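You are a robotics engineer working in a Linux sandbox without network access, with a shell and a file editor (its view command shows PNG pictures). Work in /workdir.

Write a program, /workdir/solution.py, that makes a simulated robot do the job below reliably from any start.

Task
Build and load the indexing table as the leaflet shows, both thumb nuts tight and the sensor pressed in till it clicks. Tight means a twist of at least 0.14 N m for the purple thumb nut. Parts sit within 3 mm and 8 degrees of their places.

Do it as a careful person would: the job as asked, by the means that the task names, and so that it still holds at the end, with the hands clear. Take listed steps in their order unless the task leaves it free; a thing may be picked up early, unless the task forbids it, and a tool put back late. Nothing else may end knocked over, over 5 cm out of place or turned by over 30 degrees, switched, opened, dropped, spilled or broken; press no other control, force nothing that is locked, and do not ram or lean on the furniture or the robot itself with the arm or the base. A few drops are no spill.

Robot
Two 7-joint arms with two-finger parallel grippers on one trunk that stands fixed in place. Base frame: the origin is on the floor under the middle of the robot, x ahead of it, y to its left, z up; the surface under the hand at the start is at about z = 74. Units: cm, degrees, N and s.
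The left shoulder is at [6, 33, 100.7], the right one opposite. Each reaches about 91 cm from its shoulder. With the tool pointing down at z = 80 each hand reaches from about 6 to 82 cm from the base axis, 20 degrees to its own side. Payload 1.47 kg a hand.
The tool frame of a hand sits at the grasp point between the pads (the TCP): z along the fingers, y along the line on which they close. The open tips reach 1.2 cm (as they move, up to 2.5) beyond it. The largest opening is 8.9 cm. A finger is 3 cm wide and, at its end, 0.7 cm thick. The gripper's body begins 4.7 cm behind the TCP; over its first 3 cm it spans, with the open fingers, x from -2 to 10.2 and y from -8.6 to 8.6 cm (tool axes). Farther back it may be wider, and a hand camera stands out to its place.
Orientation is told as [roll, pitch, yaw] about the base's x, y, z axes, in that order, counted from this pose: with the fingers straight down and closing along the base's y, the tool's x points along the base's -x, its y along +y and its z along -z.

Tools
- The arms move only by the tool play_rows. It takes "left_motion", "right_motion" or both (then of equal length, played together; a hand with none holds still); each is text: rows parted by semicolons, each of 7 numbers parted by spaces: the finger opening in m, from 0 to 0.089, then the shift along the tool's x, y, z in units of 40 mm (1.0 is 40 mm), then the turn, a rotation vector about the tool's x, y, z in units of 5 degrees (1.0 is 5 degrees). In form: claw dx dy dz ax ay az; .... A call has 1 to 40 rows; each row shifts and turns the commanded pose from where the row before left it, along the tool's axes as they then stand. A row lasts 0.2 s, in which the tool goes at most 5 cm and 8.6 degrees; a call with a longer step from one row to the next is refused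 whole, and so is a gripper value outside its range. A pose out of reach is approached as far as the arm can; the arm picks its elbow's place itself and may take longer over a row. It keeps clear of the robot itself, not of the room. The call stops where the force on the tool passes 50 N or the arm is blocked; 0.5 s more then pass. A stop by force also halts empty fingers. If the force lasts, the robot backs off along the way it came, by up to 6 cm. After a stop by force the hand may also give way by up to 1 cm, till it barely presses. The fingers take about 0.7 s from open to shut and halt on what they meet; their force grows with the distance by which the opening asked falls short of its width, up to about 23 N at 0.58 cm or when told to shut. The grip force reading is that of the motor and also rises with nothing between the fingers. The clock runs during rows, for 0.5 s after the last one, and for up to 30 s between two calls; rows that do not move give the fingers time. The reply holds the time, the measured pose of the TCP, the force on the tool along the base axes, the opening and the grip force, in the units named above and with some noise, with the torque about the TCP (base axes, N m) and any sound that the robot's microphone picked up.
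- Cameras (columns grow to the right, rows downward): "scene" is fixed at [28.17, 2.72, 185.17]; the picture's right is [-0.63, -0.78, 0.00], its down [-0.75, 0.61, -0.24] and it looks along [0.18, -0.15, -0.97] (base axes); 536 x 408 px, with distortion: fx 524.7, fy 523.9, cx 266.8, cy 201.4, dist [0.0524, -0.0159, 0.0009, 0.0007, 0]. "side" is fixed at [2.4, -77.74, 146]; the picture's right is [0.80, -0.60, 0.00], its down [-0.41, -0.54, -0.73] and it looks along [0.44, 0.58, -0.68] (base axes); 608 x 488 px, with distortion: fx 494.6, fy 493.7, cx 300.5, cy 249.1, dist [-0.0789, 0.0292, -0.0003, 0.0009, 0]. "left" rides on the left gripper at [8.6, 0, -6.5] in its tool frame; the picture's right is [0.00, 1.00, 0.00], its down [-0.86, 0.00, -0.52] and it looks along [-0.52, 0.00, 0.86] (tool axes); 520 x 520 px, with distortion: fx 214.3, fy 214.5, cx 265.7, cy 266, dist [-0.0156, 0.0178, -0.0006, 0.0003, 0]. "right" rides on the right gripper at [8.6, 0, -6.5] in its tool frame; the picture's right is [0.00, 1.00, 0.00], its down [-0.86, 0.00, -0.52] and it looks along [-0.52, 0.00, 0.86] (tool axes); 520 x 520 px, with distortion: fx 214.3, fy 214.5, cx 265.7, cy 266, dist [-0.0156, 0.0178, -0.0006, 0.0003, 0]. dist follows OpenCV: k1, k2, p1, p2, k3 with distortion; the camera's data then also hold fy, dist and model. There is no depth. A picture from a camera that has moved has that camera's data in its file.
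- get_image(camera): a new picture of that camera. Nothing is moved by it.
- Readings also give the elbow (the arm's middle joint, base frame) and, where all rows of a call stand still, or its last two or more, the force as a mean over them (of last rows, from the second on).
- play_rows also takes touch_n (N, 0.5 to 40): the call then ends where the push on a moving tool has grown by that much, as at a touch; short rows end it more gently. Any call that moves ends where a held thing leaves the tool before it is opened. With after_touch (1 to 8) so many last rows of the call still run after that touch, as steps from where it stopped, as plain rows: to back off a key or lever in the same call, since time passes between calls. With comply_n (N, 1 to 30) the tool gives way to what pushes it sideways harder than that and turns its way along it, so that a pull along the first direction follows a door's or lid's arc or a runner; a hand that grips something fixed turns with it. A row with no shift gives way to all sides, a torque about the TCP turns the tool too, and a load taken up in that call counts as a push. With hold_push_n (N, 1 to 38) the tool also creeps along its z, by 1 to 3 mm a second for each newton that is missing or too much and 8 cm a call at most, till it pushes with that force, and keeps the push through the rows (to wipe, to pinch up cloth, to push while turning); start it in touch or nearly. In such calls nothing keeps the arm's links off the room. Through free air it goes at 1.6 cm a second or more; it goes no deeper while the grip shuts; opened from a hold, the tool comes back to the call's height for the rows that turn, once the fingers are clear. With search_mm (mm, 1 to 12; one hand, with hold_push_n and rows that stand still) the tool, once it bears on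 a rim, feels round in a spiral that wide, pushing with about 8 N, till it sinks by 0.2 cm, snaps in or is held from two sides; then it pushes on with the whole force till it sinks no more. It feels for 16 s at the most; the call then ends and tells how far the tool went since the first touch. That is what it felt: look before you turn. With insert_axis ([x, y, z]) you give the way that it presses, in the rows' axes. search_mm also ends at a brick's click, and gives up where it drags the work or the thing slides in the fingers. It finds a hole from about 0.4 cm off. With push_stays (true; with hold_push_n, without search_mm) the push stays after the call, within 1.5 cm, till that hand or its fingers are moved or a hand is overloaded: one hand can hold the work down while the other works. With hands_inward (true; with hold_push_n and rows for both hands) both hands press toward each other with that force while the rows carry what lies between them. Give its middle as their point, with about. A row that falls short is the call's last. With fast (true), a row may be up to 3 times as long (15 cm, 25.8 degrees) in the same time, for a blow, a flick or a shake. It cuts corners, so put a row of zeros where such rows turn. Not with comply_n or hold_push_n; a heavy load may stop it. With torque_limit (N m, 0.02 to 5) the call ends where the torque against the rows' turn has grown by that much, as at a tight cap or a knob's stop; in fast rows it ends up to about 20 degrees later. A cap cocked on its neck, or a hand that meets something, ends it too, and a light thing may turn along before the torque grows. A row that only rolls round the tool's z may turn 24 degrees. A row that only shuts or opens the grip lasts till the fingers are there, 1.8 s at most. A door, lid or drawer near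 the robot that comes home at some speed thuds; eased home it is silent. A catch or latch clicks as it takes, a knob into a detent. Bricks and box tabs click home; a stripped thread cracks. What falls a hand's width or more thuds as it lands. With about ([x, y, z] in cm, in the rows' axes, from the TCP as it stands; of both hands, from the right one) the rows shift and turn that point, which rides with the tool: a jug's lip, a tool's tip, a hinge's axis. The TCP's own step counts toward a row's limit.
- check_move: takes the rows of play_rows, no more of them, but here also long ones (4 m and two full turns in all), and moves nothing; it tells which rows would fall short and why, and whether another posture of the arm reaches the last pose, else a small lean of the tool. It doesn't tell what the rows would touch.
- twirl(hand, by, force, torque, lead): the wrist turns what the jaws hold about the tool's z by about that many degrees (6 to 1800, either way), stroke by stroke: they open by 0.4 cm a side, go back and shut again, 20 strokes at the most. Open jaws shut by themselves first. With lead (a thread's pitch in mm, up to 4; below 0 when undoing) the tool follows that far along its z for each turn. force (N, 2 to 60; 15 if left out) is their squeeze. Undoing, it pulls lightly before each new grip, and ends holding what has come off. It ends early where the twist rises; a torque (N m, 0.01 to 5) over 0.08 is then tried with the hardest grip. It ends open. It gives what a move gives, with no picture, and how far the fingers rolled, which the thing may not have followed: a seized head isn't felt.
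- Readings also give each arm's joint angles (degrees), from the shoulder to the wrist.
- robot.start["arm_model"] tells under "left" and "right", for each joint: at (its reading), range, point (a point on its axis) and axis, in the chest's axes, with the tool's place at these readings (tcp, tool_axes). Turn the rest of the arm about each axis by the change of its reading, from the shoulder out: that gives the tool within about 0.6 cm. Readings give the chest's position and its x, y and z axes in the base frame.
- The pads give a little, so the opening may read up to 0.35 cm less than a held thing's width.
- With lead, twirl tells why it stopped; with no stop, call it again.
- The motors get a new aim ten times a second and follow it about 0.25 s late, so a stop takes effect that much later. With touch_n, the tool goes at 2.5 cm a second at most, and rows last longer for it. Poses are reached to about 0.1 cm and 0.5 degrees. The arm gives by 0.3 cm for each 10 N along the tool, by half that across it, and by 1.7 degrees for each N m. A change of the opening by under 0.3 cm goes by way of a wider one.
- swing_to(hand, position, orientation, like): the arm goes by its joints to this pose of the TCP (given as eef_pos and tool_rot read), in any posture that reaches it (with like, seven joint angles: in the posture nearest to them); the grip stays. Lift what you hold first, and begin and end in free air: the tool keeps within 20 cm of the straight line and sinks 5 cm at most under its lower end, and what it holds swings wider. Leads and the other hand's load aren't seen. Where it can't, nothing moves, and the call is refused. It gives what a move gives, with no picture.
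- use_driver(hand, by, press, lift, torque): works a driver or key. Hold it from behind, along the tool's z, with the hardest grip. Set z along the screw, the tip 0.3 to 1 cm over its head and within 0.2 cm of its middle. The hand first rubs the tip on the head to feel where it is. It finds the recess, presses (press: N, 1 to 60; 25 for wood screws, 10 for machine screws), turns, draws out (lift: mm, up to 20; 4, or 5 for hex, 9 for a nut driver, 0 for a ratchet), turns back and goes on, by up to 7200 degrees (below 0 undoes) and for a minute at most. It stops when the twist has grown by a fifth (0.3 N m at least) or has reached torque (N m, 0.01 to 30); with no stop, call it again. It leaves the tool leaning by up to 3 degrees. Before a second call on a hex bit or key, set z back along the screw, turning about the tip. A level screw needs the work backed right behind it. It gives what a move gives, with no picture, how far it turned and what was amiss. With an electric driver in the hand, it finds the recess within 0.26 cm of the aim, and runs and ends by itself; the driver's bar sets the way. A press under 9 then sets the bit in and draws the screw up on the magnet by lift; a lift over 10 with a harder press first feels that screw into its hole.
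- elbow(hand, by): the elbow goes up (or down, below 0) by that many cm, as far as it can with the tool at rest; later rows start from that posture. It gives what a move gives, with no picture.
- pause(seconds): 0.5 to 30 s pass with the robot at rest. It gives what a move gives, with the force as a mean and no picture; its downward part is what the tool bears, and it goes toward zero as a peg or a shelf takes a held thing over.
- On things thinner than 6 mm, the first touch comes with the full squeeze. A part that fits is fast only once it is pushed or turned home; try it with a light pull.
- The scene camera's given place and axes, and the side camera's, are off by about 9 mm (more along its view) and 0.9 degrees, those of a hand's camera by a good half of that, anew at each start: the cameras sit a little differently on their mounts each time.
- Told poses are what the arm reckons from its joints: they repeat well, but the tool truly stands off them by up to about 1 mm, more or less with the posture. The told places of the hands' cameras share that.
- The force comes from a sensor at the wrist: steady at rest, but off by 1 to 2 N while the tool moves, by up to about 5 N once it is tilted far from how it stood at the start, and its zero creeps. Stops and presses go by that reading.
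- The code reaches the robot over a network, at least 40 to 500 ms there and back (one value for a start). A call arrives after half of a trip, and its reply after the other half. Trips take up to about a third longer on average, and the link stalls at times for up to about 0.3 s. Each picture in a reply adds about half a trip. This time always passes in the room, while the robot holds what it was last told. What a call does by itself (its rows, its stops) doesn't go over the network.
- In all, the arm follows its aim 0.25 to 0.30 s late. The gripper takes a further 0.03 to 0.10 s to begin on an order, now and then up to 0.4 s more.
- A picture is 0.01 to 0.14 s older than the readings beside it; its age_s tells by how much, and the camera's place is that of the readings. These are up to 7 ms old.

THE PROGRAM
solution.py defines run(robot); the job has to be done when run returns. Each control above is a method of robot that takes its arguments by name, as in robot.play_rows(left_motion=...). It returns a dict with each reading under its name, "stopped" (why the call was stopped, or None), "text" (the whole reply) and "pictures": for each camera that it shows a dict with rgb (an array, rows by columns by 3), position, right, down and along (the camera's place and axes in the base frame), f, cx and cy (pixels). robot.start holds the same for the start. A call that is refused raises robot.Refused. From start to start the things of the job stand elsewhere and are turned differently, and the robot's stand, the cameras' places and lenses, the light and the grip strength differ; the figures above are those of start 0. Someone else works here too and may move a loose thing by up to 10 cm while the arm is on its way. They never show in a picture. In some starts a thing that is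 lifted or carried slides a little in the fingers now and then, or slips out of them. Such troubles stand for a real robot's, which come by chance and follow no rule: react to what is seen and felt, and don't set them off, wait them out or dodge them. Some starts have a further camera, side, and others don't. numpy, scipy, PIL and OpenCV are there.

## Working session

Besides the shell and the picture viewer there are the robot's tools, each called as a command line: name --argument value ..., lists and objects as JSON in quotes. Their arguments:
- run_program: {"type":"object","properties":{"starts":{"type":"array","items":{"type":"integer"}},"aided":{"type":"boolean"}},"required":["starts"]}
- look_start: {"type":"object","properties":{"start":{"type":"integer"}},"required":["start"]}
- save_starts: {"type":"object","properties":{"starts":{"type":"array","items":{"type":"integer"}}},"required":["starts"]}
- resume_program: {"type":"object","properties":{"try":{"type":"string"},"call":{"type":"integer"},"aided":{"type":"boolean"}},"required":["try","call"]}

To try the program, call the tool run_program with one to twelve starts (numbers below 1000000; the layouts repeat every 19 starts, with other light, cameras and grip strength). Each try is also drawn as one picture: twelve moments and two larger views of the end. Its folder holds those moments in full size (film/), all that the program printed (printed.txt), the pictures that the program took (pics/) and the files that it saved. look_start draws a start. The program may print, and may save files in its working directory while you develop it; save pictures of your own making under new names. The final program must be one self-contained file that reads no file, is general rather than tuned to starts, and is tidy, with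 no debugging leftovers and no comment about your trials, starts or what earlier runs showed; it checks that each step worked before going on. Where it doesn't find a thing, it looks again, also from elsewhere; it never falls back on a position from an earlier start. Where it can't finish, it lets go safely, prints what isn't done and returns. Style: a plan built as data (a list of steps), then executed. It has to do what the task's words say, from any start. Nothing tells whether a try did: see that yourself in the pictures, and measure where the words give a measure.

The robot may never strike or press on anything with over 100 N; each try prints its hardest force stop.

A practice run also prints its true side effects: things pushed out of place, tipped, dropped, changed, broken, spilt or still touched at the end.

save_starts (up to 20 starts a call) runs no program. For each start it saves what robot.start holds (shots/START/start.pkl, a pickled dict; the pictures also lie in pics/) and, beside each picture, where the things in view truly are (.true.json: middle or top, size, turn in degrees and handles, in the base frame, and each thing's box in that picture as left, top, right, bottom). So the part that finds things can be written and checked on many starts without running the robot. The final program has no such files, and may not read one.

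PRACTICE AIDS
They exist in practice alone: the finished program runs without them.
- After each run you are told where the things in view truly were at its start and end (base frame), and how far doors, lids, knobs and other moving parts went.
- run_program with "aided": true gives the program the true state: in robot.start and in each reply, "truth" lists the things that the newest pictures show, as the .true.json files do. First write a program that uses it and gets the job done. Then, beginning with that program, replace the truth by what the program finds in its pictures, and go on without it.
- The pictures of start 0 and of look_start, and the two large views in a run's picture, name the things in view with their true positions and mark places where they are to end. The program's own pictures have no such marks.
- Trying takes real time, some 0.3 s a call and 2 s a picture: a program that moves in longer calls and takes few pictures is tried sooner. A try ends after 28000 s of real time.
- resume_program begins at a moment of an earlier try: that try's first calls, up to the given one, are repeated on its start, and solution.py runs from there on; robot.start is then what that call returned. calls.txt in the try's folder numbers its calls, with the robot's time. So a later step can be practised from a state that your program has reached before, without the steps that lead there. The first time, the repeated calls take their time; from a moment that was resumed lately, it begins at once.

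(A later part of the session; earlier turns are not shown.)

```bash
cd /workdir; cat src/g_job.py
```

```text
# ---------------------------------------------------------------- the plan

# Each step puts one part `onto` another, at a `place` in that one's frame. From `entry` above its seat on,
# the part is guided by a spindle or a hole. `finish` names what has to be done there before letting go.
Step = namedtuple("Step", "name kind colour onto place entry finish", defaults=[None])
PLAN = [
    Step("bush on the tall spindle", BUSH, "brass", "spindle plate", (TABLE_SPINDLE, 0, 1.2), 8.8),
    Step("bush on the short spindle", BUSH, "brass", "spindle plate", (DRIVE_SPINDLE, 0, 1.2), 7.3),
    Step("drive wheel", DRIVE, "orange", "spindle plate", (DRIVE_SPINDLE, 0, 2.8), 5.7, "square_up"),
    Step("star wheel", STAR, "grey", "spindle plate", (TABLE_SPINDLE, 0, 2.8), 7.2),
    Step("table plate", TABLE, "grey", "star wheel", (0, 0, 3.4), 3.8),
    Step("nut on the tall spindle", NUT, "purple", "spindle plate", (TABLE_SPINDLE, 0, 8.8), 1.2, "tighten"),
    Step("nut on the short spindle", NUT, "purple", "spindle plate", (DRIVE_SPINDLE, 0, 7.3), 1.2, "tighten"),
    Step("cup by the sensor", CUP, "blue", "table plate", (*SENSOR_NEST, 0.1), 0.7),
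    Step("cup at the back", CUP, "blue", "table plate", (*BACK_NEST, 0.1), 0.7),
    Step("cup by the label", CUP, "blue", "table plate", (*LABEL_NEST, 0.1), 0.7),
    Step("cup by the drive wheel", CUP, "blue", "table plate", (*DRIVE_NEST, 0.1), 0.7),
    Step("red slug", SLUG, "red", "cup by the sensor", (0, 0, 1.1), 1.2),
    Step("black slug", SLUG, "black", "cup by the label", (0, 0, 1.1), 1.2),
    Step("yellow slug", SLUG, "yellow", "cup at the back", (0, 0, 1.1), 1.2, "square_up"),
    Step("sensor", SENSOR, "green", "spindle plate", (SOCKET, 0, 1.2), 1.2, "press_home"),
]
OVERVIEW = [(50, 36, 90), (42, 30, 150), (50, 20, -90)]   # x, y and heading of the left hand; mirrored for the right
CALIBRATION = [(-20, 0), (-135, -15), (135, 28), (80, -20)]   # heading, from straight out, and lean
THREAD_PITCH, THREAD_START = 1.25, 0.85   # mm; cm above the nut's seat
TIGHT, TIGHTENING = 0.16, 0.22   # N m
PLAY = 0.25   # how far above its seat a part may seem to be when it is home
LEEWAY = 2.5   # by how many degrees a wheel may be out of line
ATTEMPTS = 12


# ---------------------------------------------------------------- doing the job

class Job:
    def __init__(self, robot):
        self.arms = [Arm(robot, "left"), Arm(robot, "right")]
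        self.arm = self.arms[0]   # the one at work; the other is parked
        self.scene = Scene([Thing(step.name, step.kind, step.colour) for step in PLAN])
        self.move = None   # the move under way
        self.held = self.as_gripped = None   # its thing's pose in the tool's frame, now and at first

    # ---- getting about

    def use(self, arm):
        if arm is not self.arm or abs(arm.joints[2]) > 50:
            self.travel(self.arm.ready, WIDE_OPEN)
            if arm is not self.arm:
                self.arm.swing(self.arm.parked)
            self.arm = arm
            arm.swing(arm.ready)

    def travel(self, end, opening=None):
        """Go up, across and down to a pose; the fingers open or close on the way across."""
        arm, load = self.arm, self.move and self.move.thing
        skin = finger_skin(round(opening or arm.opening, 1), 0)
        if load:
            points = apply(self.held, np.concatenate([prism.skin[::25] for prism in load.kind.prisms]))
            skin = np.r_[skin, points, points + UP]
        relief = Relief(self.scene.obstacles(load))
        try:
            first, *waypoints = route(arm, end, relief, skin)
        except Trouble:
            self.rise(SAFE_HEIGHT + 6)
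            arm.swing(arm.ready)
            first, *waypoints = route(arm, end, relief, skin)
        if opening and apply(arm.pose, skin)[:, 2].min() < SAFE_HEIGHT - 1.5:
            arm.move(first)
        arm.claw = opening or arm.claw
        above = shift(z=min(waypoints[-1][2, 3] - end[2, 3], 6)) @ end
        if arm.chain.solve(above)[1][0] < 0:
            above = end
        arm.move(first, *waypoints, above, pace=0.7 if load else 1.0)
        if above[2, 3] > end[2, 3] + 0.01 and arm.feel(end, 7, 0.5):
            raise Trouble("something is in the way")

    def rise(self, level=SAFE_HEIGHT):
        """Draw the hand up till it, and what it holds, is clear of the things."""
        arm, points = self.arm, finger_skin(round(self.arm.opening, 1), 0)
        if self.move:
            points = np.r_[points, apply(self.held, self.move.thing.kind.corners)]
        height = level - apply(arm.pose, points)[:, 2].min()
        if height > 0:
            clear = backed_off(arm.pose, min(height, 3))
            poses = np.array([shift(z=more) @ clear for more in spaced(0, max(height - 3, 0), 1)])
            top = poses[max(np.sum(arm.chain.solve(poses)[1] > 0) - 1, 0)]
            if not self.move:
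                arm.move(clear, top, pace=0.4)
            elif arm.feel(top, 9, 0.5):
                self.let_go()
                raise Trouble("a part is stuck")

    # ---- looking

    def overview(self, ahead):
        """Pictures of the whole bench from high up, by each hand in turn."""
        views = []
        for arm, other in self.arms, self.arms[::-1]:
            other.swing(other.parked)
            self.arm, own = arm, []
            for x, y, heading in OVERVIEW:
                arm.swing(hand_pose((x + ahead, y * arm.side - 8, 106), heading * arm.side))
                own.append(arm.look())
            arm.camera.balance(own)
            views += own
        return views

    def survey(self):
        """Find the spindle plate, learn from it how the hands' cameras sit, and find the other things."""
        scene = self.scene
        for ahead in (0, -8, 5):
            views = self.overview(ahead)
            if scene.find_fixtures(views):
                for arm in self.arms[::-1]:
                    self.use(arm)
                    outward = bearing(scene.plate.middle - arm.chain.shoulder)
                    views += [self.look_at(scene.plate.middle, [], 24, outward + heading * arm.side, lean)
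                              for heading, lean in CALIBRATION]
                scene.calibrate_on_plate(views)
            if not scene.plate.lost and not scene.leaflet.lost:
                break
        if scene.plate.lost:
            raise Missing("the spindle plate was not found")
        scene.review(Chart(views, WORKSPACE))
        scene.calibrate_on_parts(views)

    def look_at(self, point, earlier, distance, heading=None, lean=0):
        arm = self.arm
        heading = arm.lean_and_heading(arm.pose)[1] if heading is None else heading
        around = [thing.body for thing in self.scene.known() if np.linalg.norm(thing.middle - point) > 1]
        relief = Relief(self.scene.obstacles(self.move and self.move.thing))
        tool = viewpoint(arm, point, relief, around, earlier, distance, heading, lean)
        self.travel(tool, None if self.move else WIDE_OPEN)
        return arm.look()

    def look_around(self, point, distance):
        """A chart of a place from three sides."""
        if not self.move:
            self.use(min(self.arms, key=lambda arm: max(abs(np.linalg.norm((point - arm.chain.shoulder)[:2]) - 42), 14)
                         - 3 * (arm is self.arm) + 2 * len(arm.mishaps)))
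        views = []
        for _ in range(3):
            views.append(self.look_at(point, views, distance))
        return Chart(views, np.repeat(point[:2], 2) + distance * np.array([-1, 1, -1, 1]))

    def locate(self, thing):
        """Measure a thing from close by. If it is not where it was last seen, search the bench from there outward."""
        scene, distance = self.scene, 19 + max(thing.kind.radius - 2, 0)
        last = (scene.mat if thing.place is None else thing).middle
        spots = apply(scene.mat.pose, lattice((-10, 16), np.linspace(-45, 45, 4), [0]))
        finds = []
        for point in [last, *sorted(spots, key=lambda spot: np.linalg.norm(spot - last))]:
            chart = self.look_around(point, distance if point is last else 27)
            merit = scene.find(thing, chart)
            if merit and np.linalg.norm(thing.middle - point) > 4:
                chart = self.look_around(thing.middle, distance)
                merit = scene.find(thing, chart)
            finds += [(thing.pose, merit)] if merit else []
            if merit > FAIR_MERIT:
                break
        if not finds:
            raise Missing(f"the {thing.name} was not found")
        thing.place, thing.lost = best_fit(finds)[0], False
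        scene.review(chart)

    def sight_load(self, view):
        """Measure how the thing sits in the fingers: it may have slid down, swung or turned."""
        thing, guess = self.move.thing, view.tool @ self.held
        around = [each.body for each in self.scene.assembly()]
        edges = [thing.edges(around)]
        slid = [shift(z=-down) @ guess for down in (0, 0.5, 1)] + [view.tool @ self.as_gripped]
        pose, support = best_fit(fit([view], edges, each, IN_THE_FINGERS, (6, 4, 3, 2, 2)) for each in slid)
        self.note("load", (pose - guess)[:3, 3], rotation_vector(pose @ inverse(guess)), support) #DEBUG
        if support < 0.5 and not hidden(guess[None, :3, 3], view.eye, around)[0]:
            swung = (view.tool @ turned_about(shift(aside, 0, down) @ self.held, 1.5 * UP, (0, angle, 0))
                     for aside, down, angle in product((-0.5, 0, 0.5), (0, 0.7), (-20, 0, 20)))
            fits = (fit([view], edges, each, (0.3, 0.3, 0.5, 1, 1, 1), (6, 4, 3, 2, 2)) for each in swung)
            pose, support = best_fit([(pose, support), *((each, share - 0.15 - tilt_of(inverse(guess) @ each) / 150)
                                                         for each, share in fits)])
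            self.note(" swung", (pose - guess)[:3, 3], rotation_vector(pose @ inverse(guess)), support) #DEBUG
        if thing.kind.wheel:
            pose = pose @ turn(z=turn_seen([view], *edges, pose, thing.kind.period / 2))
            self.note(" turn", yaw_of(inverse(guess) @ pose), turn_seen.support) #DEBUG
        if support > 0.3:
            self.held = inverse(view.tool) @ pose

    def sight_assembly(self, views):
        """Measure where the spindle plate stands and how its wheels are turned. Tells whether it is still there."""
        scene, load = self.scene, [(self.move.thing.kind.prisms, views[0].tool @ self.held)] if self.move else []
        pose, support = fit(views, [scene.edges_from(scene.plate, load)], scene.plate.pose, ON_LEVEL, (6, 4, 3, 2, 2))
        self.note("plate", (pose - scene.plate.pose)[:3, 3], yaw_of(pose), support) #DEBUG
        if support < 0.26:
            return False
        scene.plate.place = pose
        for wheel in scene.assembly():
            if wheel.kind.wheel and not any(other.base is wheel and other.kind.wheel for other in scene.assembly()):
                wheel.place = wheel.place @ turn(z=turn_seen(views, scene.edges_from(wheel, load), wheel.pose, 9))
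                self.note(" ", wheel.name, scene.skew(wheel), turn_seen.support) #DEBUG
        return True

    def seat(self, step):
        return self.scene.things[step.onto].pose @ shift(*step.place)

    def sits(self, step, pose, height=0.0):
        """Whether a part with this pose is on its seat; with a height, whether it is on its way in from there."""
        offset = inverse(self.seat(step)) @ pose
        x, y, z = apply(offset, step.kind.middle * UP) - step.kind.middle * UP
        return (math.hypot(x, y) < 0.4 and -0.6 < z < height + 0.45 and tilt_of(offset) < 8
                and (height > 0 or step.kind.period == ROUND or abs(wrap(yaw_of(offset), step.kind.period)) < 6.5))

    def seen_seated(self, step, views, height=0.0):
        thing = self.scene.things[step.name]
        edges = thing.edges([other.body for other in self.scene.assembly(thing)])
        guess = self.seat(step)
        if step.kind.wheel:
            guess = guess @ turn(z=turn_seen(views, edges, guess, step.kind.period / 2))
        pose, support = best_fit(fit(views, [edges], guess @ shift(z=z), (0.1, 0.1, 0.3, 1, 1, 3), (5, 3, 2, 2))
                                 for z in (0, 0.5, 1))
        self.note("seated", (inverse(self.seat(step)) @ pose)[:3, 3], rotation_vector(inverse(self.seat(step)) @ pose), support) #DEBUG
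        return support > 0.4 and thing.colour_seen(views, pose) > 0.25 and self.sits(step, pose, height)

    def still_seated(self, step):
        """Whether a part that was left on its seat shows there from close by."""
        thing = self.scene.things[step.name]
        return (not thing.lost and self.sits(step, thing.pose)
                and self.seen_seated(step, self.look_around(thing.middle, 22).views))

    def faults(self, steps, views):
        """Those of these steps whose parts are not seen on their seats; the parts then count as loose again."""
        self.sight_assembly(views)
        faulty = [step for step in steps if not self.seen_seated(step, views)]
        for step in faulty:
            self.scene.things[step.name].unmount()
        return faulty

    # ---- handling

    def take(self, move):
        """Close the fingers on a thing, after a last look at it."""
        arm, thing = move.arm, move.thing
        self.use(arm)
        self.travel(backed_off(move.pick.tool, 4), move.width + 2 * move.pick.gap)
        edges = [thing.edges([other.body for other in self.scene.known(thing)])]
        view = arm.look()
        pose, support = fit([view], edges, thing.pose, (0.3, 0.3, FIXED, FIXED, FIXED, 0.3), (5, 3, 2, 2))
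        self.note("last look", (pose - thing.pose)[:3, 3], support, thing.colour_seen([view], pose)) #DEBUG
        if support < 0.38 or thing.colour_seen([view], pose) < 0.15 and support < 0.55:
            raise Trouble(f"the {thing.name} has moved")
        tool = pose @ move.grasp
        arm.move(backed_off(tool, 3.5))
        if arm.feel(tool, 5, 0.3) and not arm.near(tool, 0.3, 5):
            raise Trouble(f"the fingers met something at the {thing.name}")
        arm.grip(move.width - 1)
        if abs(arm.opening - move.width) > 0.4:
            arm.grip(move.width + 2 * move.pick.gap)
            raise Trouble(f"the fingers did not close on the {thing.name}")
        view = arm.look()
        guess = shift(z=tool[2, 3] - view.tool[2, 3]) @ view.tool @ inverse(move.grasp)
        pose, support = fit([view], edges, guess, (0.2, 0.2, FIXED, 0.1, 0.1, 0.5), (5, 3, 2, 2))
        self.note("gripped", arm.opening, (view.tool - tool)[:3, 3], (pose - guess)[:3, 3] @ tool[:3, :3], support) #DEBUG
        self.move, thing.finished = move, False
        self.held = self.as_gripped = inverse(view.tool) @ (pose if support > 0.35 else guess)

    def let_go(self):
        move, self.move = self.move, None
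        move.thing.base, move.thing.place = None, self.arm.pose @ self.held
        self.arm.grip(move.width + 2 * min(move.place.gap, 0.6))
        self.rise()

    def set_down(self):
        """Put the thing in the fingers on the mat."""
        arm, move = self.arm, self.move
        self.travel(backed_off(move.place.tool, 3))
        self.check_load(arm.look())
        tool = move.place.tool @ inverse(self.held @ move.grasp)
        arm.move(backed_off(tool, 2))
        if arm.feel(shift(z=move.place.lift - 0.1) @ tool, 4, 0.15) and not arm.near(tool, 1.3, 5):
            raise Trouble("something lies on the spot")
        self.let_go()
        if tilt_of(move.thing.pose) < 40:
            move.thing.place = levelled(move.thing.pose, move.thing.kind)

    def check_load(self, view):
        if abs(self.arm.opening - self.move.width) > 0.5:
            raise Trouble("a part slipped out of the fingers")
        self.sight_load(view)
        if tilt_of(self.move.grasp @ self.held) > 8:
            raise Trouble("a part has swung in the fingers")

    def way_to_go(self, step):
        """How much lower the thing in the fingers has to come. A bush may be let go above its seat, to slide home."""
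        slid = -(self.move.grasp @ self.held)[2, 3]
        end = THREAD_START if step.kind is NUT else max(self.move.place.lift - slid, 0)
        self.note(" at", (inverse(self.seat(step)) @ self.arm.pose @ self.held)[:3, 3], end, (self.arm.reply["stopped"] or "")[28:80]) #DEBUG
        return (inverse(self.seat(step)) @ self.arm.pose @ self.held)[2, 3] - end

    def bring(self, step):
        """Carry the thing in the fingers over its seat, line it up by sight and lower it till it touches."""
        arm = self.arm
        turned = inverse(self.seat(step)) @ self.move.place.tool @ inverse(self.move.grasp)

        def tool_at(height):
            return self.seat(step) @ frame(height * UP, turned[:3, :3]) @ inverse(self.held)

        self.travel(tool_at(step.entry + 2))
        view = arm.look()
        self.check_load(view)
        if not self.sight_assembly([view]):
            self.locate(self.scene.plate)
            raise Trouble("the spindle plate has moved")
        arm.heard = ""
        arm.move(tool_at(step.entry + 1))
        self.note(" miss", (arm.pose - arm.goal)[:3, 3], rotation_vector(arm.pose @ inverse(arm.goal))) #DEBUG
        arm.feel(tool_at(step.entry + 0.7 - self.way_to_go(step)), 4, max(step.entry / 34, 0.12))

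    def work_in(self, step):
        """Where a part has caught on a rim, feel for the way in; a wheel may also need a little turn to and fro."""
        arm = self.arm
        if self.way_to_go(step) > PLAY:
            self.sight_load(arm.look())
        for again in (False, True):
            if self.way_to_go(step) > PLAY or step.kind is NUT and not again:
                arm.play([arm.pose] * 5, hold_push_n=7, search_mm=3, insert_axis=(-arm.pose[2, :3]).tolist())
            if self.way_to_go(step) > PLAY and step.kind.wheel:
                axis, angles = apply(arm.pose, self.held[:3, 3]), 4 * np.sin(np.linspace(0, 2 * math.pi, 24))
                arm.play([turned_about(arm.pose, axis, angle * UP) for angle in angles], hold_push_n=3)
        if self.way_to_go(step) > PLAY:
            raise Trouble(f"the {step.name} does not go home")

    def tighten(self, step):
        """Run the nut down its thread, with the fingertips kept above the hub under it, and try the twist."""
        arm = self.arm
        height = self.seat(step)[2, 3] + tip_reach(NUT.widths[0]) + 0.55
        for by in [360] + [720] * 5:
            stiff = arm.twirl(by, TIGHTENING, THREAD_PITCH)
            self.note("twirl", arm.reply.get("fingers rolled"), arm.reply["stopped"], (inverse(self.seat(step)) @ arm.pose @ self.held)[:3, 3], arm.joints[6], arm.heard) #DEBUG
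            arm.grip(NUT.widths[0] + 1)
            arm.move(shift(z=height - arm.pose[2, 3]) @ arm.pose)
            view = arm.look()
            if not self.seen_seated(step, [view], step.entry):
                break
            if stiff and self.seen_seated(step, [view]) and self.bears_twist():
                return
        self.let_go()
        raise Trouble(f"the {step.name} does not get tight")

    def bears_twist(self):
        arm = self.arm
        arm.grip(0)
        stopped = arm.play([arm.pose @ turn(z=0.2 * row) for row in range(ROWS_PER_CALL)], torque_limit=TIGHT)
        self.note("twist", stopped, arm.heard) #DEBUG
        return "torque grew" in stopped

    def wheel_of(self, step):
        return self.scene.things[step.name if step.kind.wheel else "table plate"]

    def square_up(self, step):
        """Turn the wheel that bears the thing in the fingers, or is that thing, till it is in line with the plate."""
        arm, thing, wheel = self.arm, self.move.thing, self.wheel_of(step)
        for _ in range(5):
            if wheel is thing:
                self.sight_load(arm.look())
                thing.place = arm.pose @ self.held
            else:
                self.sight_assembly([arm.look()])
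            skew = self.scene.skew(wheel)
            self.note("skew", skew) #DEBUG
            if abs(skew) < 1.0:
                break
            arm.play(arm.line(arm.pose, turned_about(arm.pose, wheel.middle, -skew * UP), 0.1), touch_n=6)
            wheel.place = wheel.place @ turn(z=-skew)

    def press_home(self, step):
        arm = self.arm
        for force in (10, 16, 24):
            if not arm.clicked:
                arm.play([arm.pose] * 10, hold_push_n=force)
                self.note("press", force, arm.heard) #DEBUG
                arm.play([shift(z=0.02 * force) @ arm.pose] * 2)
        if not arm.clicked:
            raise Trouble(f"the {step.name} does not click")

    # ---- one step

    def choose_move(self, step):
        """How to get on with a step's part; if the fingers have no room at it, how to put a neighbour aside."""
        scene, thing = self.scene, self.scene.things[step.name]
        arms = sorted(self.arms, key=lambda arm: arm is not self.arm)
        movable = [each for each in scene.loose() if each is thing or not each.finished]
        for each in sorted(movable, key=lambda other: np.linalg.norm(other.middle - thing.middle))[:3]:
            seat = seat_target(step.kind, self.seat(step), step.entry) if each is thing else None
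            if each is not thing:
                self.locate(each)
            move = plan_move(each, seat, Relief(scene.obstacles(each, *scene.riders(each))), arms)
            if move:
                return move
        raise Trouble(f"neither hand can get at the {step.name}")

    def replan(self, seat):
        """Choose anew where to bring the thing in the fingers."""
        thing = self.move.thing
        thing.place = self.arm.pose @ self.held
        hold = (0, self.move.width, inverse(self.held)[None])
        move = plan_move(thing, seat, Relief(self.scene.obstacles(thing)), [self.arm], hold)
        back = self.move._replace(grasp=inverse(self.held), place=self.move.pick, final=False)
        self.move = move._replace(pick=self.move.pick) if move else back

    def recover(self, seat):
        """After a mishap, draw back. A thing that is still in the fingers is then bound for this seat, or the mat."""
        arm = self.arm
        if self.move:
            arm.grip(self.move.width - 1)
            if abs(arm.opening - self.move.width) > 0.5:
                thing, self.move = self.move.thing, None
                thing.base, thing.place, thing.lost = None, levelled(arm.pose @ self.held, thing.kind), True
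        self.rise()
        if self.move:
            self.replan(seat if self.move.final else None)

    def attempt(self, step, leeway):
        """Take a step's part, or what is in its way, one move further. Tells whether the step is done.

        The fingers may hide how a wheel is turned; once they are off it, it must be in line within the leeway.
        """
        thing, entered = self.scene.things[step.name], False
        if not self.move:
            if not self.still_seated(step):
                self.locate(thing)
            if self.sits(step, thing.pose) and (thing.finished or not step.finish):
                thing.mount(self.scene.things[step.onto], step.place)
                return True
            move = self.choose_move(step)
            entered = move.final and self.sits(step, thing.pose, step.entry)
            self.take(move)
            if not entered:
                self.rise()
        if not self.move.final:
            self.set_down()
            return False
        if not entered:
            self.bring(step)
        self.work_in(step)
        if step.finish:
            getattr(self, step.finish)(step)
            thing.finished = True
        self.let_go()
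        thing.mount(self.scene.things[step.onto], step.place)
        faulty = self.faults([step], [self.arm.look()])
        if not faulty and step.finish == "square_up" and abs(self.scene.skew(self.wheel_of(step))) > leeway:
            thing.reopen()
        return thing.base is not None

    def carry_out(self, step):
        thing, mishaps, reason = self.scene.things[step.name], 0, f"the {step.name} would not stay in place"
        if thing.base:
            thing.reopen()
        for arm in self.arms:
            arm.mishaps.clear()
        for count in range(ATTEMPTS):
            try:
                if mishaps:
                    self.recover(seat_target(step.kind, self.seat(step), step.entry) if mishaps % 2 else None)
                if self.attempt(step, LEEWAY + count / 3):
                    return
                mishaps = 0
            except Missing:
                raise
            except Trouble as trouble:
                self.note("TROUBLE", trouble, self.arm.joints) #DEBUG
                print(f"Mishap with the {step.name}: {trouble}.")
                self.arm.mishaps.append(self.arm.goal)
                mishaps, reason = mishaps + 1, str(trouble)
        raise Trouble(reason)

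    def inspect(self):
        """The steps that have to be done again, judged by the parts that still show."""
        scene, table = self.scene, self.scene.things["table plate"]
        views = self.look_around(scene.plate.middle + 5 * UP, 25).views
        showing = [step for step in PLAN if step.kind is DRIVE or not scene.riders(scene.things[step.name])]
        faulty = self.faults(showing, views)
        shaken = [rider.name for step in faulty for rider in scene.riders(scene.things[step.name])]
        if abs(scene.skew(table)) > LEEWAY:
            shaken.append("yellow slug")
        return [step for step in PLAN if step in faulty or step.name in shaken]

    def withdraw(self):
        """Put down whatever is still held and take both hands out of the way."""
        for _ in range(3):
            try:
                self.recover(None)
                if self.move:
                    self.set_down()
                self.travel(self.arm.ready, WIDE_OPEN)
                self.arm.swing(self.arm.parked)
                return
            except Trouble as trouble:
                print(f"The {self.arm.name} hand was held up while withdrawing: {trouble}.")

    def note(self, *things): pass #DEBUG


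def run(robot):
    job, to_do = Job(robot), list(PLAN)
    try:
        job.survey()
        for _ in range(3):
            while to_do:
                job.carry_out(to_do[0])
                to_do.pop(0)
            to_do = job.inspect()
            if not to_do:
                break
        else:
            raise Trouble("some parts do not look right")
        print("The indexing table is built and loaded.")
    except Trouble as trouble:
        print(f"Stopped: {trouble}. Not done: {', '.join(step.name for step in to_do) or 'the last inspection'}.")
    job.withdraw()
```

```bash
cd /workdir; cat src/f_planning.py
```

```text
# ---------------------------------------------------------------- planning moves

SAFE_HEIGHT = 86.8   # above everything on the bench but the leaflet
FITS = np.array([(0.9, 0.6, 0), (0.6, 0.3, 0.7), (0.6, 0.15, 2), (0.35, 0.15, 3)])   # open fingers' gap, margin, cost
BODY_SKIN = np.concatenate([Box(box).skin(2.0) for box in HAND_BOXES])
WRIST_SKIN = 6 * unit(Box((-1, 1) * 3).skin(0.7))

Stop = namedtuple("Stop", "tool gap lift")   # where a hand takes or leaves a thing; it may stay higher by `lift`
Move = namedtuple("Move", "cost thing arm width grasp pick place final")
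Target = namedtuple("Target", "goals may_lift rise final")


@lru_cache(None)
def finger_skin(opening, gap):
    spacings = [0.4] * 2 + [0.6] * 2 + [1.2] * 6
    return np.concatenate([Box(box).skin(spacing) for box, spacing in zip(finger_boxes(opening, gap), spacings)])


def backed_off(tools, distance):
    """The tool drawn back as nearly straight up as its pads allow."""
    moved = np.array(tools)
    moved[..., :3, 3] += distance * unit(UP - moved[..., 2:3, 1] * moved[..., :3, 1])
    return moved


def lean_costs(tools):
    ahead = np.degrees(np.arctan2(tools[:, 2, 0], -tools[:, 2, 2]))
    aside = np.degrees(np.arcsin(np.clip(tools[:, 2, 1], -1, 1)))
    return np.where((-46 < ahead) & (ahead < 62) & (np.abs(aside) < 25), (ahead / 35) ** 2 + (aside / 12) ** 2, np.inf)


@lru_cache(None)
def holds(kind):
    """The ways to hold a kind of thing, the surest first: a cost, the width, and the tool's pose for each heading."""
    low, high = kind.band
    axis = np.outer(spaced(low, high, 0.05), UP)
    heights = np.arange(high - 1.3, low + 1, -1.5) if high - low > 4 else [(low + high) / 2]
    pitches = range(-30, 31, 15) if kind.wheel else range(-165, 181, 15)
    found = []
    for height, pitch, aside, depth in product(heights, pitches, (0, -0.5, 0.5, -1, 1), np.arange(-0.55, 1.5, 0.15)):
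        tips = hand_pose((0, 0, height), 0, pitch) @ shift(aside, 0, depth)
        x, _, z = apply(inverse(tips), axis).T
        bite = min(0.05 * np.clip(np.minimum((1.6 - np.abs(x)) / 0.6, -z / 1.2), 0, 1).sum(), 2.2)
        on_flange = kind.wheel and apply(tips, [(-1.6, 0, 0), (1.6, 0, 0)])[:, 2].min() < low + 0.25
        if bite > 0.15 and z.min() > -5 and not on_flange:
            lever = abs((height - (low + high) / 2) * math.sin(math.radians(pitch)))
            cost = 0.6 / bite + 0.6 * abs(aside) + 0.3 * lever + abs(pitch) / 90
            step = 180 if len(kind.widths) > 1 else ROUND
            found += [(cost, width, headings(90 * side, step) @ tips @ shift(z=-tip_reach(width)))
                      for side, width in enumerate(kind.widths)]
    return sorted(found, key=lambda hold: hold[0])


@lru_cache(None)
def headings(first, step):
    return np.array([turn(z=angle) for angle in range(first, first + 360, step)])


class Relief:
    """The height of whatever stands at each place."""

    CELL, CORNER, CELLS = 0.15, np.array([-5.0, -90.0]), np.array([800, 1200])

    def __init__(self, bodies):
        self.heights = np.full(self.CELLS, BENCH, np.float32)
        for prisms, pose in bodies:
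            points = apply(pose, np.concatenate([prism.skin for prism in prisms]))
            np.maximum.at(self.heights, self.cells(points), np.float32(points[:, 2]))
        self.widened = {}

    def cells(self, points):
        cells = np.clip((points[..., :2] - self.CORNER) / self.CELL, 0, self.CELLS - 1).astype(int)
        return cells[..., 0], cells[..., 1]

    def grown(self, margin):
        if margin not in self.widened:
            size = 2 * round(margin / self.CELL) + 1
            self.widened[margin] = cv2.dilate(self.heights, cv2.getStructuringElement(cv2.MORPH_ELLIPSE, (size, size)))
        return self.widened[margin]

    def headroom(self, points, margin):
        """For each row of points: how far they stay above everything within the margin."""
        return (points[..., 2] - self.grown(margin)[self.cells(points)]).min(-1)

    def body_room(self, tools):
        return self.headroom(carried(tools, BODY_SKIN), 1.2) - 0.6

    def arm_costs(self, arm, tools):
        """How awkward each tool pose is for an arm; infinite where it is out of reach."""
        joints, room = arm.chain.solve(tools)
        wrists = arm.chain.forward(joints)[2][:, 5:6]
        free = (room > 3) & (self.headroom(wrists + WRIST_SKIN, 1.2) > 0)
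        return np.where(free, np.maximum(28 - room, 0) / 10 + 1.2 * arm.mishaps_near(tools), np.inf)

    def rate(self, tools, costs, width, may_lift, ceiling):
        """Add to the costs of tool poses how tightly the hand fits there. Also gives each pose's gap and lift."""
        costs, gaps, lifts = np.where(costs < ceiling, costs, np.inf), np.zeros(len(tools)), np.zeros(len(tools))
        worth = np.isfinite(costs)
        if worth.any():
            chosen = tools[worth]
            body = np.minimum(self.body_room(chosen), 0)
            on_the_way = [chosen] + [backed_off(chosen, 2)] * bool(np.abs(chosen[:, 2, 1]).max() > 0.05)
            needed = -np.array([np.min([body] + [self.headroom(carried(each, finger_skin(width, gap)), margin) - 0.2
                                                 for each in on_the_way], 0) for gap, margin, _ in FITS])
            penalties = np.where(needed <= may_lift, FITS[:, 2:] + 1.5 * needed / max(may_lift, 0.1), np.inf)
            best = penalties.argmin(0)
            costs[worth] += penalties.min(0)
            gaps[worth], lifts[worth] = FITS[best, 0], needed[best, np.arange(len(best))]
        return np.where(costs < ceiling, costs, np.inf), gaps, lifts

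    def reach(self, arm, tools, costs, rise):
        """Add to the costs of tool poses what it takes to reach them from `rise` higher up."""
        costs, worth = costs.copy(), np.isfinite(costs)
        if worth.any():
            low_and_high = np.r_[tools[worth], backed_off(tools[worth], rise)]
            costs[worth] += self.arm_costs(arm, low_and_high).reshape(2, -1).max(0)
        return costs

    def free_spots(self, arms, radius):
        """A few roomy places on the mat that both arms reach."""
        heights = self.grown(0.3)[::3, ::3]
        places = self.CORNER + 3 * self.CELL * np.moveaxis(np.indices(heights.shape), 0, -1)
        room, footing = (3 * self.CELL * cv2.distanceTransform(np.uint8(free), cv2.DIST_L2, 3)
                         for free in (heights < MAT_TOP + 0.3, np.abs(heights - MAT_TOP) < 0.3))
        stretch = np.max([np.abs(np.linalg.norm(places - arm.chain.shoulder[:2], axis=2) - 48) for arm in arms], 0)
        merit = np.minimum(room - radius, 7) + np.minimum(footing - radius, 4) - np.maximum(stretch - 12, 0) / 2
        merit[footing < radius + 1] = -np.inf
        spots = []
        while len(spots) < 3 and np.isfinite(merit.max()):
            spots.append(places[np.unravel_index(merit.argmax(), merit.shape)])
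            merit[np.linalg.norm(places - spots[-1], axis=2) < 8] = -np.inf
        return spots


def seat_target(kind, seat, entry):
    """A thing's seat, in each of the turns that look alike."""
    def goals(grasp):
        lean = 180 - tilt_of(grasp)
        allowed = lean < (3 if kind is NUT else 32) and (kind is not NUT or np.linalg.norm(grasp[:2, 3]) < 0.4)
        return seat @ headings(0, kind.period), np.full(360 // kind.period, (lean / 20) ** 2 if allowed else np.inf)
    return Target(goals, 2.6 if kind is BUSH else 0.1, entry + 2, True)


def rest_target(kind, spots, tilts):
    """Free spots where a thing is let go in one of these tilts; from a small one it settles upright."""
    def goals(grasp):
        poses, costs = [np.zeros((0, 4, 4))], []
        for (rank, spot), tilt in product(enumerate(spots), tilts):
            attitude = turn(y=tilt) @ turn(z=90 - bearing(grasp[:3, 1])) @ shift(z=-kind.height / 2)
            poses.append(shift(*spot, MAT_TOP - apply(attitude, kind.corners)[:, 2].min()) @ headings(0, 30) @ attitude)
            costs += [0.4 * rank + (wrap(tilt, 90) / 25) ** 2] * 12
        return np.concatenate(poses), np.array(costs)
    return Target(goals, 0.6 if kind.period == ROUND else 0.1, 4, False)


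def cheapest_move(thing, target, relief, arms, ways, ceiling, in_hand):
    """The best way, if any costs less than the ceiling, to bring a thing to a target. The first arm is preferred."""
    best = None
    for cost, width, grasps in ways:
        tools = thing.pose @ grasps
        costs, gaps = cost + lean_costs(tools), np.zeros(len(tools))
        if costs.min() >= ceiling:
            continue
        goals, goal_costs = target.goals(grasps[0])
        least = (goal_costs + lean_costs(goals @ grasps[0])).min(initial=np.inf)
        if not in_hand:
            costs, gaps, _ = relief.rate(tools, costs, width, 0, ceiling - least)
        for rank, arm in enumerate(arms):
            picks = costs if in_hand else relief.reach(arm, tools, costs, 4) + 0.7 * rank
            alike = thing.kind.period == ROUND or not target.final
            for pick in np.argsort(picks)[:1 if alike else None]:
                if picks[pick] + least >= ceiling:
                    break
                goals, goal_costs = target.goals(grasps[pick])
                ends = goals @ grasps[pick]
                totals, end_gaps, lifts = relief.rate(ends, picks[pick] + goal_costs + lean_costs(ends), width,
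                                                      target.may_lift, ceiling)
                totals = relief.reach(arm, ends, totals, target.rise)
                end = totals.argmin()
                if totals[end] < ceiling:
                    best = Move(totals[end], thing, arm, width, grasps[pick], Stop(tools[pick], gaps[pick], 0),
                                Stop(ends[end], end_gaps[end], lifts[end]), target.final)
                    ceiling = 0.93 * best.cost
    return best


def plan_move(thing, seat, relief, arms, hold=None):
    """Bring a thing to its seat, or failing that stand it up on a free spot, or at least lay it down there."""
    kind, best = thing.kind, None
    options = [(0, seat)] if seat else []
    settling = (0, -15, 15, -30, 30) if kind.period == ROUND else (0,)
    options.append((5, rest_target(kind, relief.free_spots(arms, kind.radius), settling)))
    for surcharge, least_tilt, tilts in (12, 25, (-90, 90)), (28, 110, (180,)):
        if kind.tilts and tilt_of(thing.pose) > least_tilt:
            options.append((surcharge, rest_target(kind, relief.free_spots(arms, kind.height / 2), tilts)))
    for surcharge, target in options:
        move = cheapest_move(thing, target, relief, arms, [hold] if hold else holds(kind),
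                             (best.cost if best else 40) - surcharge, hold is not None)
        best = move._replace(cost=move.cost + surcharge) if move else best
    return best


def route(arm, end, relief, skin):
    """Waypoints over the top of everything to a pose at or above the end. `skin` covers the fingers and their load."""
    def raised(pose, extra):
        pose = shift(z=max(SAFE_HEIGHT + extra - apply(pose, np.r_[skin, BODY_SKIN])[:, 2].min(), 0)) @ pose
        inward = unit((arm.chain.shoulder - pose[:3, 3]) * (1, 1, 0))
        nearer = np.array([shift(*distance * inward) @ pose for distance in (0, 1.5, 3, 6, 10)])
        return nearer[np.argmax(arm.chain.solve(nearer)[1] > 1)]

    def upright(pose, position, extra):
        return raised(hand_pose((*position[:2], pose[2, 3]), arm.lean_and_heading(pose)[1]), extra)

    for extra in (0, 2, 5, 9, 15):
        first, last = raised(arm.pose, extra), raised(end, extra)
        for vias in ([], [upright(first, first[:3, 3], extra), upright(last, last[:3, 3], extra)],
                     [shift(z=max(first[2, 3], last[2, 3]) + 2 - arm.ready[2, 3]) @ arm.ready],
                     [upright(first, arm.ready[:3, 3], extra), upright(last, arm.ready[:3, 3], extra)]):
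            poses = np.array(arm.path([first, *vias, last]))
            joints, room = arm.chain.solve(poses)
            points = carried(poses, skin)
            if (room.min() > min(0, room[0] - 1) and np.abs(np.diff(joints, axis=0)).max(initial=0) < 90
                    and points[..., 2].min() > SAFE_HEIGHT - 0.3
                    and min(relief.headroom(points, 1.2).min(), relief.body_room(poses).min()) > 0.5):
                return [first, *vias, last]
    raise Trouble(f"the {arm.name} arm has no free way")


def viewpoint(arm, target, relief, bodies, earlier, distance, heading, lean):
    """A tool pose, near this heading and lean, that shows the target from another side than the earlier views."""
    choices = lattice(np.arange(-180, 180, 30), np.unique([lean, 0, 25]),
                      (0.05, 0.35, 0.65), (-0.45, 0, 0.45), (0, 5, 13))
    tools = np.array([hand_pose(target, heading + turned, leaned) @ shift(*-CAMERA_MOUNT[:3, 3])
                      @ shift(*(distance + farther) * np.array([ahead, aside, -1]))
                      for turned, leaned, ahead, aside, farther in choices])
    eyes = (tools @ CAMERA_MOUNT)[:, :3, 3]
    sights = unit(eyes - target)
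    costs = np.abs(choices - (0, lean, 0.35, 0, 0)) @ (1 / 100, 1 / 15, 0.5, 0.5, 0.15) + relief.arm_costs(arm, tools)
    for view in earlier:
        costs += np.maximum(42 - np.degrees(np.arccos(np.clip(sights @ unit(view.eye - target), -1, 1))), 0) / 8
    fingers = carried(tools, finger_skin(WIDE_OPEN, 0))
    room = np.min([relief.body_room(tools) - 1, relief.headroom(fingers, 1.2) - 1,
                   fingers[..., 2].min(1) - SAFE_HEIGHT], 0)
    costs = np.where(room > 0, costs + 10 * np.maximum(0.75 - sights[:, 2], 0), np.inf)
    if not np.isfinite(costs.min()):
        raise Trouble(f"the {arm.name} hand cannot look there")
    best = np.argsort(costs)[:20]
    return tools[min(best, key=lambda index: costs[index] + 4 * hidden(target[None], eyes[index], bodies)[0])]
```

```bash
cd /workdir; cat src/b_parts.py; cat dev/debug.py dev/drops.py dev/lg.sh
```

```text
# ---------------------------------------------------------------- the shapes of the things and of the hand

BENCH, MAT_TOP, PLATE_TOP = 74.0, 75.2, 76.4
BORE = 0.44
TABLE_SPINDLE, DRIVE_SPINDLE, SOCKET = -2.4, 6.085, -11.1   # along the spindle plate
NEST_RADIUS = 4.2
SENSOR_NEST, BACK_NEST, LABEL_NEST, DRIVE_NEST = NESTS = NEST_RADIUS * np.array([(-1, 0), (0, 1), (0, -1), (1, 0)])
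ROUND = 15   # the period of a round part: the step in which headings are tried


class Kind:
    """A shape that stands on its origin and repeats every `period` degrees about its z axis.

    Its first prism is the one searched for in pictures. The fingers close on the `band` of its height,
    which is `width` wide; a `wheel` has a flange under that band. `tilts` are those it may lie in.
    """

    def __init__(self, prisms, period, width=0.0, band=(0, 0), tilts=(), wheel=False, convex=True):
        self.prisms, self.period, self.band, self.tilts = prisms, period, band, tilts
        self.wheel, self.convex = wheel, convex
        self.widths = np.atleast_1d(width)
        self.corners = np.concatenate([prism.corners for prism in prisms])
        self.main_corners = self.corners if period == ROUND else prisms[0].corners   # of what is in its own colour
        self.height = self.corners[:, 2].max()
        self.radius = np.linalg.norm(self.corners[:, :2], axis=1).max()
        self.middle = (prisms[0].z0 + prisms[0].z1) / 2
        self.reversible = len(prisms) == 1


def ring(radius, z0, z1, bore=BORE, edges="top bottom sides", bevel=0.03):
    return Prism(circle(radius), z0, z1, [circle(bore)] if bore else [], edges, bevel)


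def star_outline():
    slot = np.r_[[[5.85, -1.22], [5.97, -0.45]], arc(0.45, 270, 90, (2.45, 0), 7), [[5.97, 0.45], [5.85, 1.22]]]
    quarter = np.r_[arc(4.76, 219, 141, (8.485, 0), 14), apply(turn(z=45), at_height(slot, 0))[:, :2]]
    return np.concatenate([apply(turn(z=angle), at_height(quarter, 0))[:, :2] for angle in (0, 90, 180, 270)])


def socket_outline():
    half = np.array([[1.45, -1.85], [1.45, 1.85], [0.55, 1.85], [0.55, 1.5], [1.1, 1.5], [1.1, -1.5]])
    return np.r_[half, half[::-1] * (-1, 1)] + (SOCKET, 0)


MAT = Kind([Prism(rectangle(-15.9, 15.9, -39.8, 39.8), 0, 1.2, edges="top")], 180)
LEAFLET = Kind([Prism(rectangle(0, 29.7, -21, 21), -0.2, 0, edges="top")], 360)
LEAFLET_SLOPE = 62.0
PLATE = Kind([Prism(rectangle(-13.4, 13.4, -7.5, 7.5), 0, 1.2, edges="top"),
              Prism(rectangle(-4.27, 4.27, -7.23, -6.22), 1.19, 1.2, edges="top"),
              Prism(socket_outline(), 1.2, 2.4),
              Prism(circle(0.4, (TABLE_SPINDLE, 0)), 1.2, 10.0, edges="sides"),
              Prism(circle(0.4, (DRIVE_SPINDLE, 0)), 1.2, 8.5, edges="sides")], 360)
BUSH = Kind([ring(1.1, 0, 1.6)], ROUND, 2.2, (0, 1.6), (30, 60, 90))
DRIVE = Kind([Prism(np.r_[arc(4.7, 8.6, 351.4, count=56), arc(0.7, -90, 90, (6, 0), 9)], 0, 0.6),
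              Prism(np.r_[arc(4.7, 45, 315, count=48), arc(6.15, 208, 152, (8.485, 0))], 0.6, 1.6, edges="top sides"),
              ring(1.4, 1.6, 4.5, edges="top sides"),
              Prism(circle(0.3, (6, 0)), 0.6, 1.6, edges="sides")], 360, 2.8, (1.6, 4.5), wheel=True)
STAR = Kind([Prism(star_outline(), 0.7, 1.5),
             ring(1.6, 0, 3.4, edges="sides"),
             Prism(rectangle(-0.9, 0.9, -0.9, 0.9), 3.4, 4.2, [circle(BORE)], "top")],
            90, 3.2, (1.5, 3.4), wheel=True, convex=False)
TABLE = Kind([Prism(circle(6.2), 0, 0.8, [circle(1.23, nest) for nest in NESTS], "top"),
              ring(1.55, 0.8, 2.6, 0.5, edges="top sides")], 90, 3.1, (0.8, 2.6), wheel=True)
NUT = Kind([ring(1.25, 0.42, 1.5), ring(0.8, 0, 0.42, edges="bottom sides")],
           ROUND, 2.5, (0.42, 1.5), (45, 90, 135, 180))
CUP = Kind([ring(1.85, 0.7, 1.1, 0, "bottom sides"), ring(1.85, 1.1, 2.3, 1.6, "top sides"), ring(1.18, 0, 0.7, 0)],
           ROUND, 3.7, (0.7, 2.3), (25, 55, 90, 135, 180))
SLUG = Kind([ring(1.48, 0, 2.4, 0)], ROUND, 2.96, (0, 2.4), (30, 60, 90))
SENSOR = Kind([Prism(rectangle(-1.05, 1.05, -1.47, 1.47), *heights) for heights in ((6.55, 9.18), (0, 6.55))],
              360, (3.0, 2.2), (0, 9.1), (30, 45, 60, 75, 90))
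SENSOR_MARKS = [((1.15, 0, 7.8), "red"), ((-0.6, 0, 9.2), "orange yellow")]   # its lens and its lamp


def tip_reach(opening):
    """How far the fingertips stand out beyond the TCP; the fingers swing on links."""
    return math.sqrt(5.5 ** 2 - (opening / 2 - 0.9) ** 2) - 3.0


def finger_boxes(opening, gap=0.0):
    """The room that the fingers take while each opens by a further gap, from the tips up, in the tool's frame."""
    pad, tip = opening / 2, tip_reach(opening)
    levels = [(0.75, 0.0, 1.2), (1.3, 1.2, 4.2), (2.2, 4.2, 5.3), (3.4, 5.3, 6.6), (4.2, 6.6, 9.5)]
    return [(-1.6, 1.6, *sorted((side * pad, side * (pad + gap + thickness))), tip - upper, tip - lower)
            for thickness, lower, upper in levels for side in (-1, 1)]


HAND_BOXES = [(-3.0, 3.0, -5.3, 5.3, -8.0, -4.7), (-5.8, 3.8, -5.3, 5.3, -24.0, -8.0),
              (7.2, 10.3, -1.7, 1.7, -8.0, -5.2), (3.8, 11.2, -1.7, 1.7, -12.5, -7.5)]
HAND_CORNERS = np.concatenate([Box(box).corners for box in HAND_BOXES])


# ================= development only
import pickle, time, sys
np.set_printoptions(precision=2, suppress=True, linewidth=200)
_LOG = open("log.txt", "w"); _T0 = time.time(); _PICS = []; _JOB = []; _SUM = []
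def _note(self, *things):
    text = " ".join(str(np.round(t, 2)) if isinstance(t, (float, np.floating, np.ndarray)) else str(t) for t in things)
    _LOG.write(f"[{max(a.reply['time_s'] for a in self.arms):.0f} p{len(_PICS)}] {text}\n"); _LOG.flush()
Job.note = _note
def _state(job):
    return dict(things={t.name: (None if t.place is None else t.pose, t.lost, t.base and t.base.name) for t in [*job.scene.things.values(), job.scene.mat, job.scene.leaflet]},
                cams={a.name: (a.camera.correction, a.camera.gain) for a in job.arms}, held=job.held if job.move else None,
                load=job.move and job.move.thing.name, step=getattr(job, "_step", None), aim=job.arm.pose, joints=job.arm.joints)
def _wrap(cls, name, before=None, after=None):
    f = getattr(cls, name)
    def g(self, *a, **k):
        t = time.process_time()
        if before: before(self, *a)
        r = f(self, *a, **k)
        if after: after(self, r, time.process_time() - t, *a)
        return r
    setattr(cls, name, g)
def _pic(arm, view, dt):
    _PICS.append(dict(arm=arm.name, opening=arm.opening, tag=sys._getframe(2).f_code.co_name, **_state(_JOB[0])))
    pickle.dump(_PICS, open("pics.pkl", "wb"))
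def _begin(job, step):
    job._step = step.name; job.note("=====", step.name, round(time.time() - _T0))
_wrap(Job, "__init__", after=lambda job, *a: _JOB.append(job))
_wrap(Arm, "look", after=_pic)
_wrap(Job, "carry_out", before=_begin)
_wrap(Job, "survey", after=lambda job, *a: job.note("cams", job.scene.plate.merit, *[x for a in job.arms for x in (a.camera.correction[:3, 3], rotation_vector(a.camera.correction))], "leaflet lost" * job.scene.leaflet.lost))
_wrap(Scene, "find", after=lambda s, r, dt, t, c: _JOB[0].note("find", t.name, t.merit, *((t.middle, tilt_of(t.pose), yaw_of(t.pose)) if r else ("NO",)), dt))
_wrap(Job, "choose_move", after=lambda job, m, dt, s: job.note("move", m.thing.name, m.arm.name, "final" if m.final else "RELAY", m.cost, "pitch", round(180 - tilt_of(m.grasp)), "leans", round(180 - tilt_of(m.pick.tool)), round(180 - tilt_of(m.place.tool)), "gaps", m.pick.gap, m.place.gap, "lift", m.place.lift, "held", inverse(m.grasp)[:3, 3], dt))
_run = run
def run(robot):
    try: _run(robot)
    finally: print(len(_PICS), "pictures", round(time.time() - _T0), "s", *_SUM)

# fault injection: some parts are dropped on the way to their seats
_rng = np.random.default_rng(); _drop = {PLAN[i].name for i in _rng.choice(15, 5, replace=False)}
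_play = Arm.play
def _pl(arm, poses, **options):
    job = _JOB[0]
    if job.move and job.move.final and job.move.thing.name in _drop and sys._getframe(2).f_code.co_name == "travel" and len(poses) > 8:
        _drop.remove(job.move.thing.name); cut = max(int(len(poses) * _rng.uniform(0.1, 0.6)), 1)
        _play(arm, poses[:cut]); arm.claw = job.move.width + 1.5; _play(arm, poses[cut:cut + 4])
        job.note("DROP", (arm.pose @ job.held)[:3, 3])
        raise Trouble("slipped (injected)")
    return _play(arm, poses, **options)
Arm.play = _pl
#!/bin/sh
# lg.sh run_dir from_pattern count
uniq /workdir/runs/$1/log.txt | sed -n "/===== $2/,\$p" | head -${3:-40} | cut -c1-190
```

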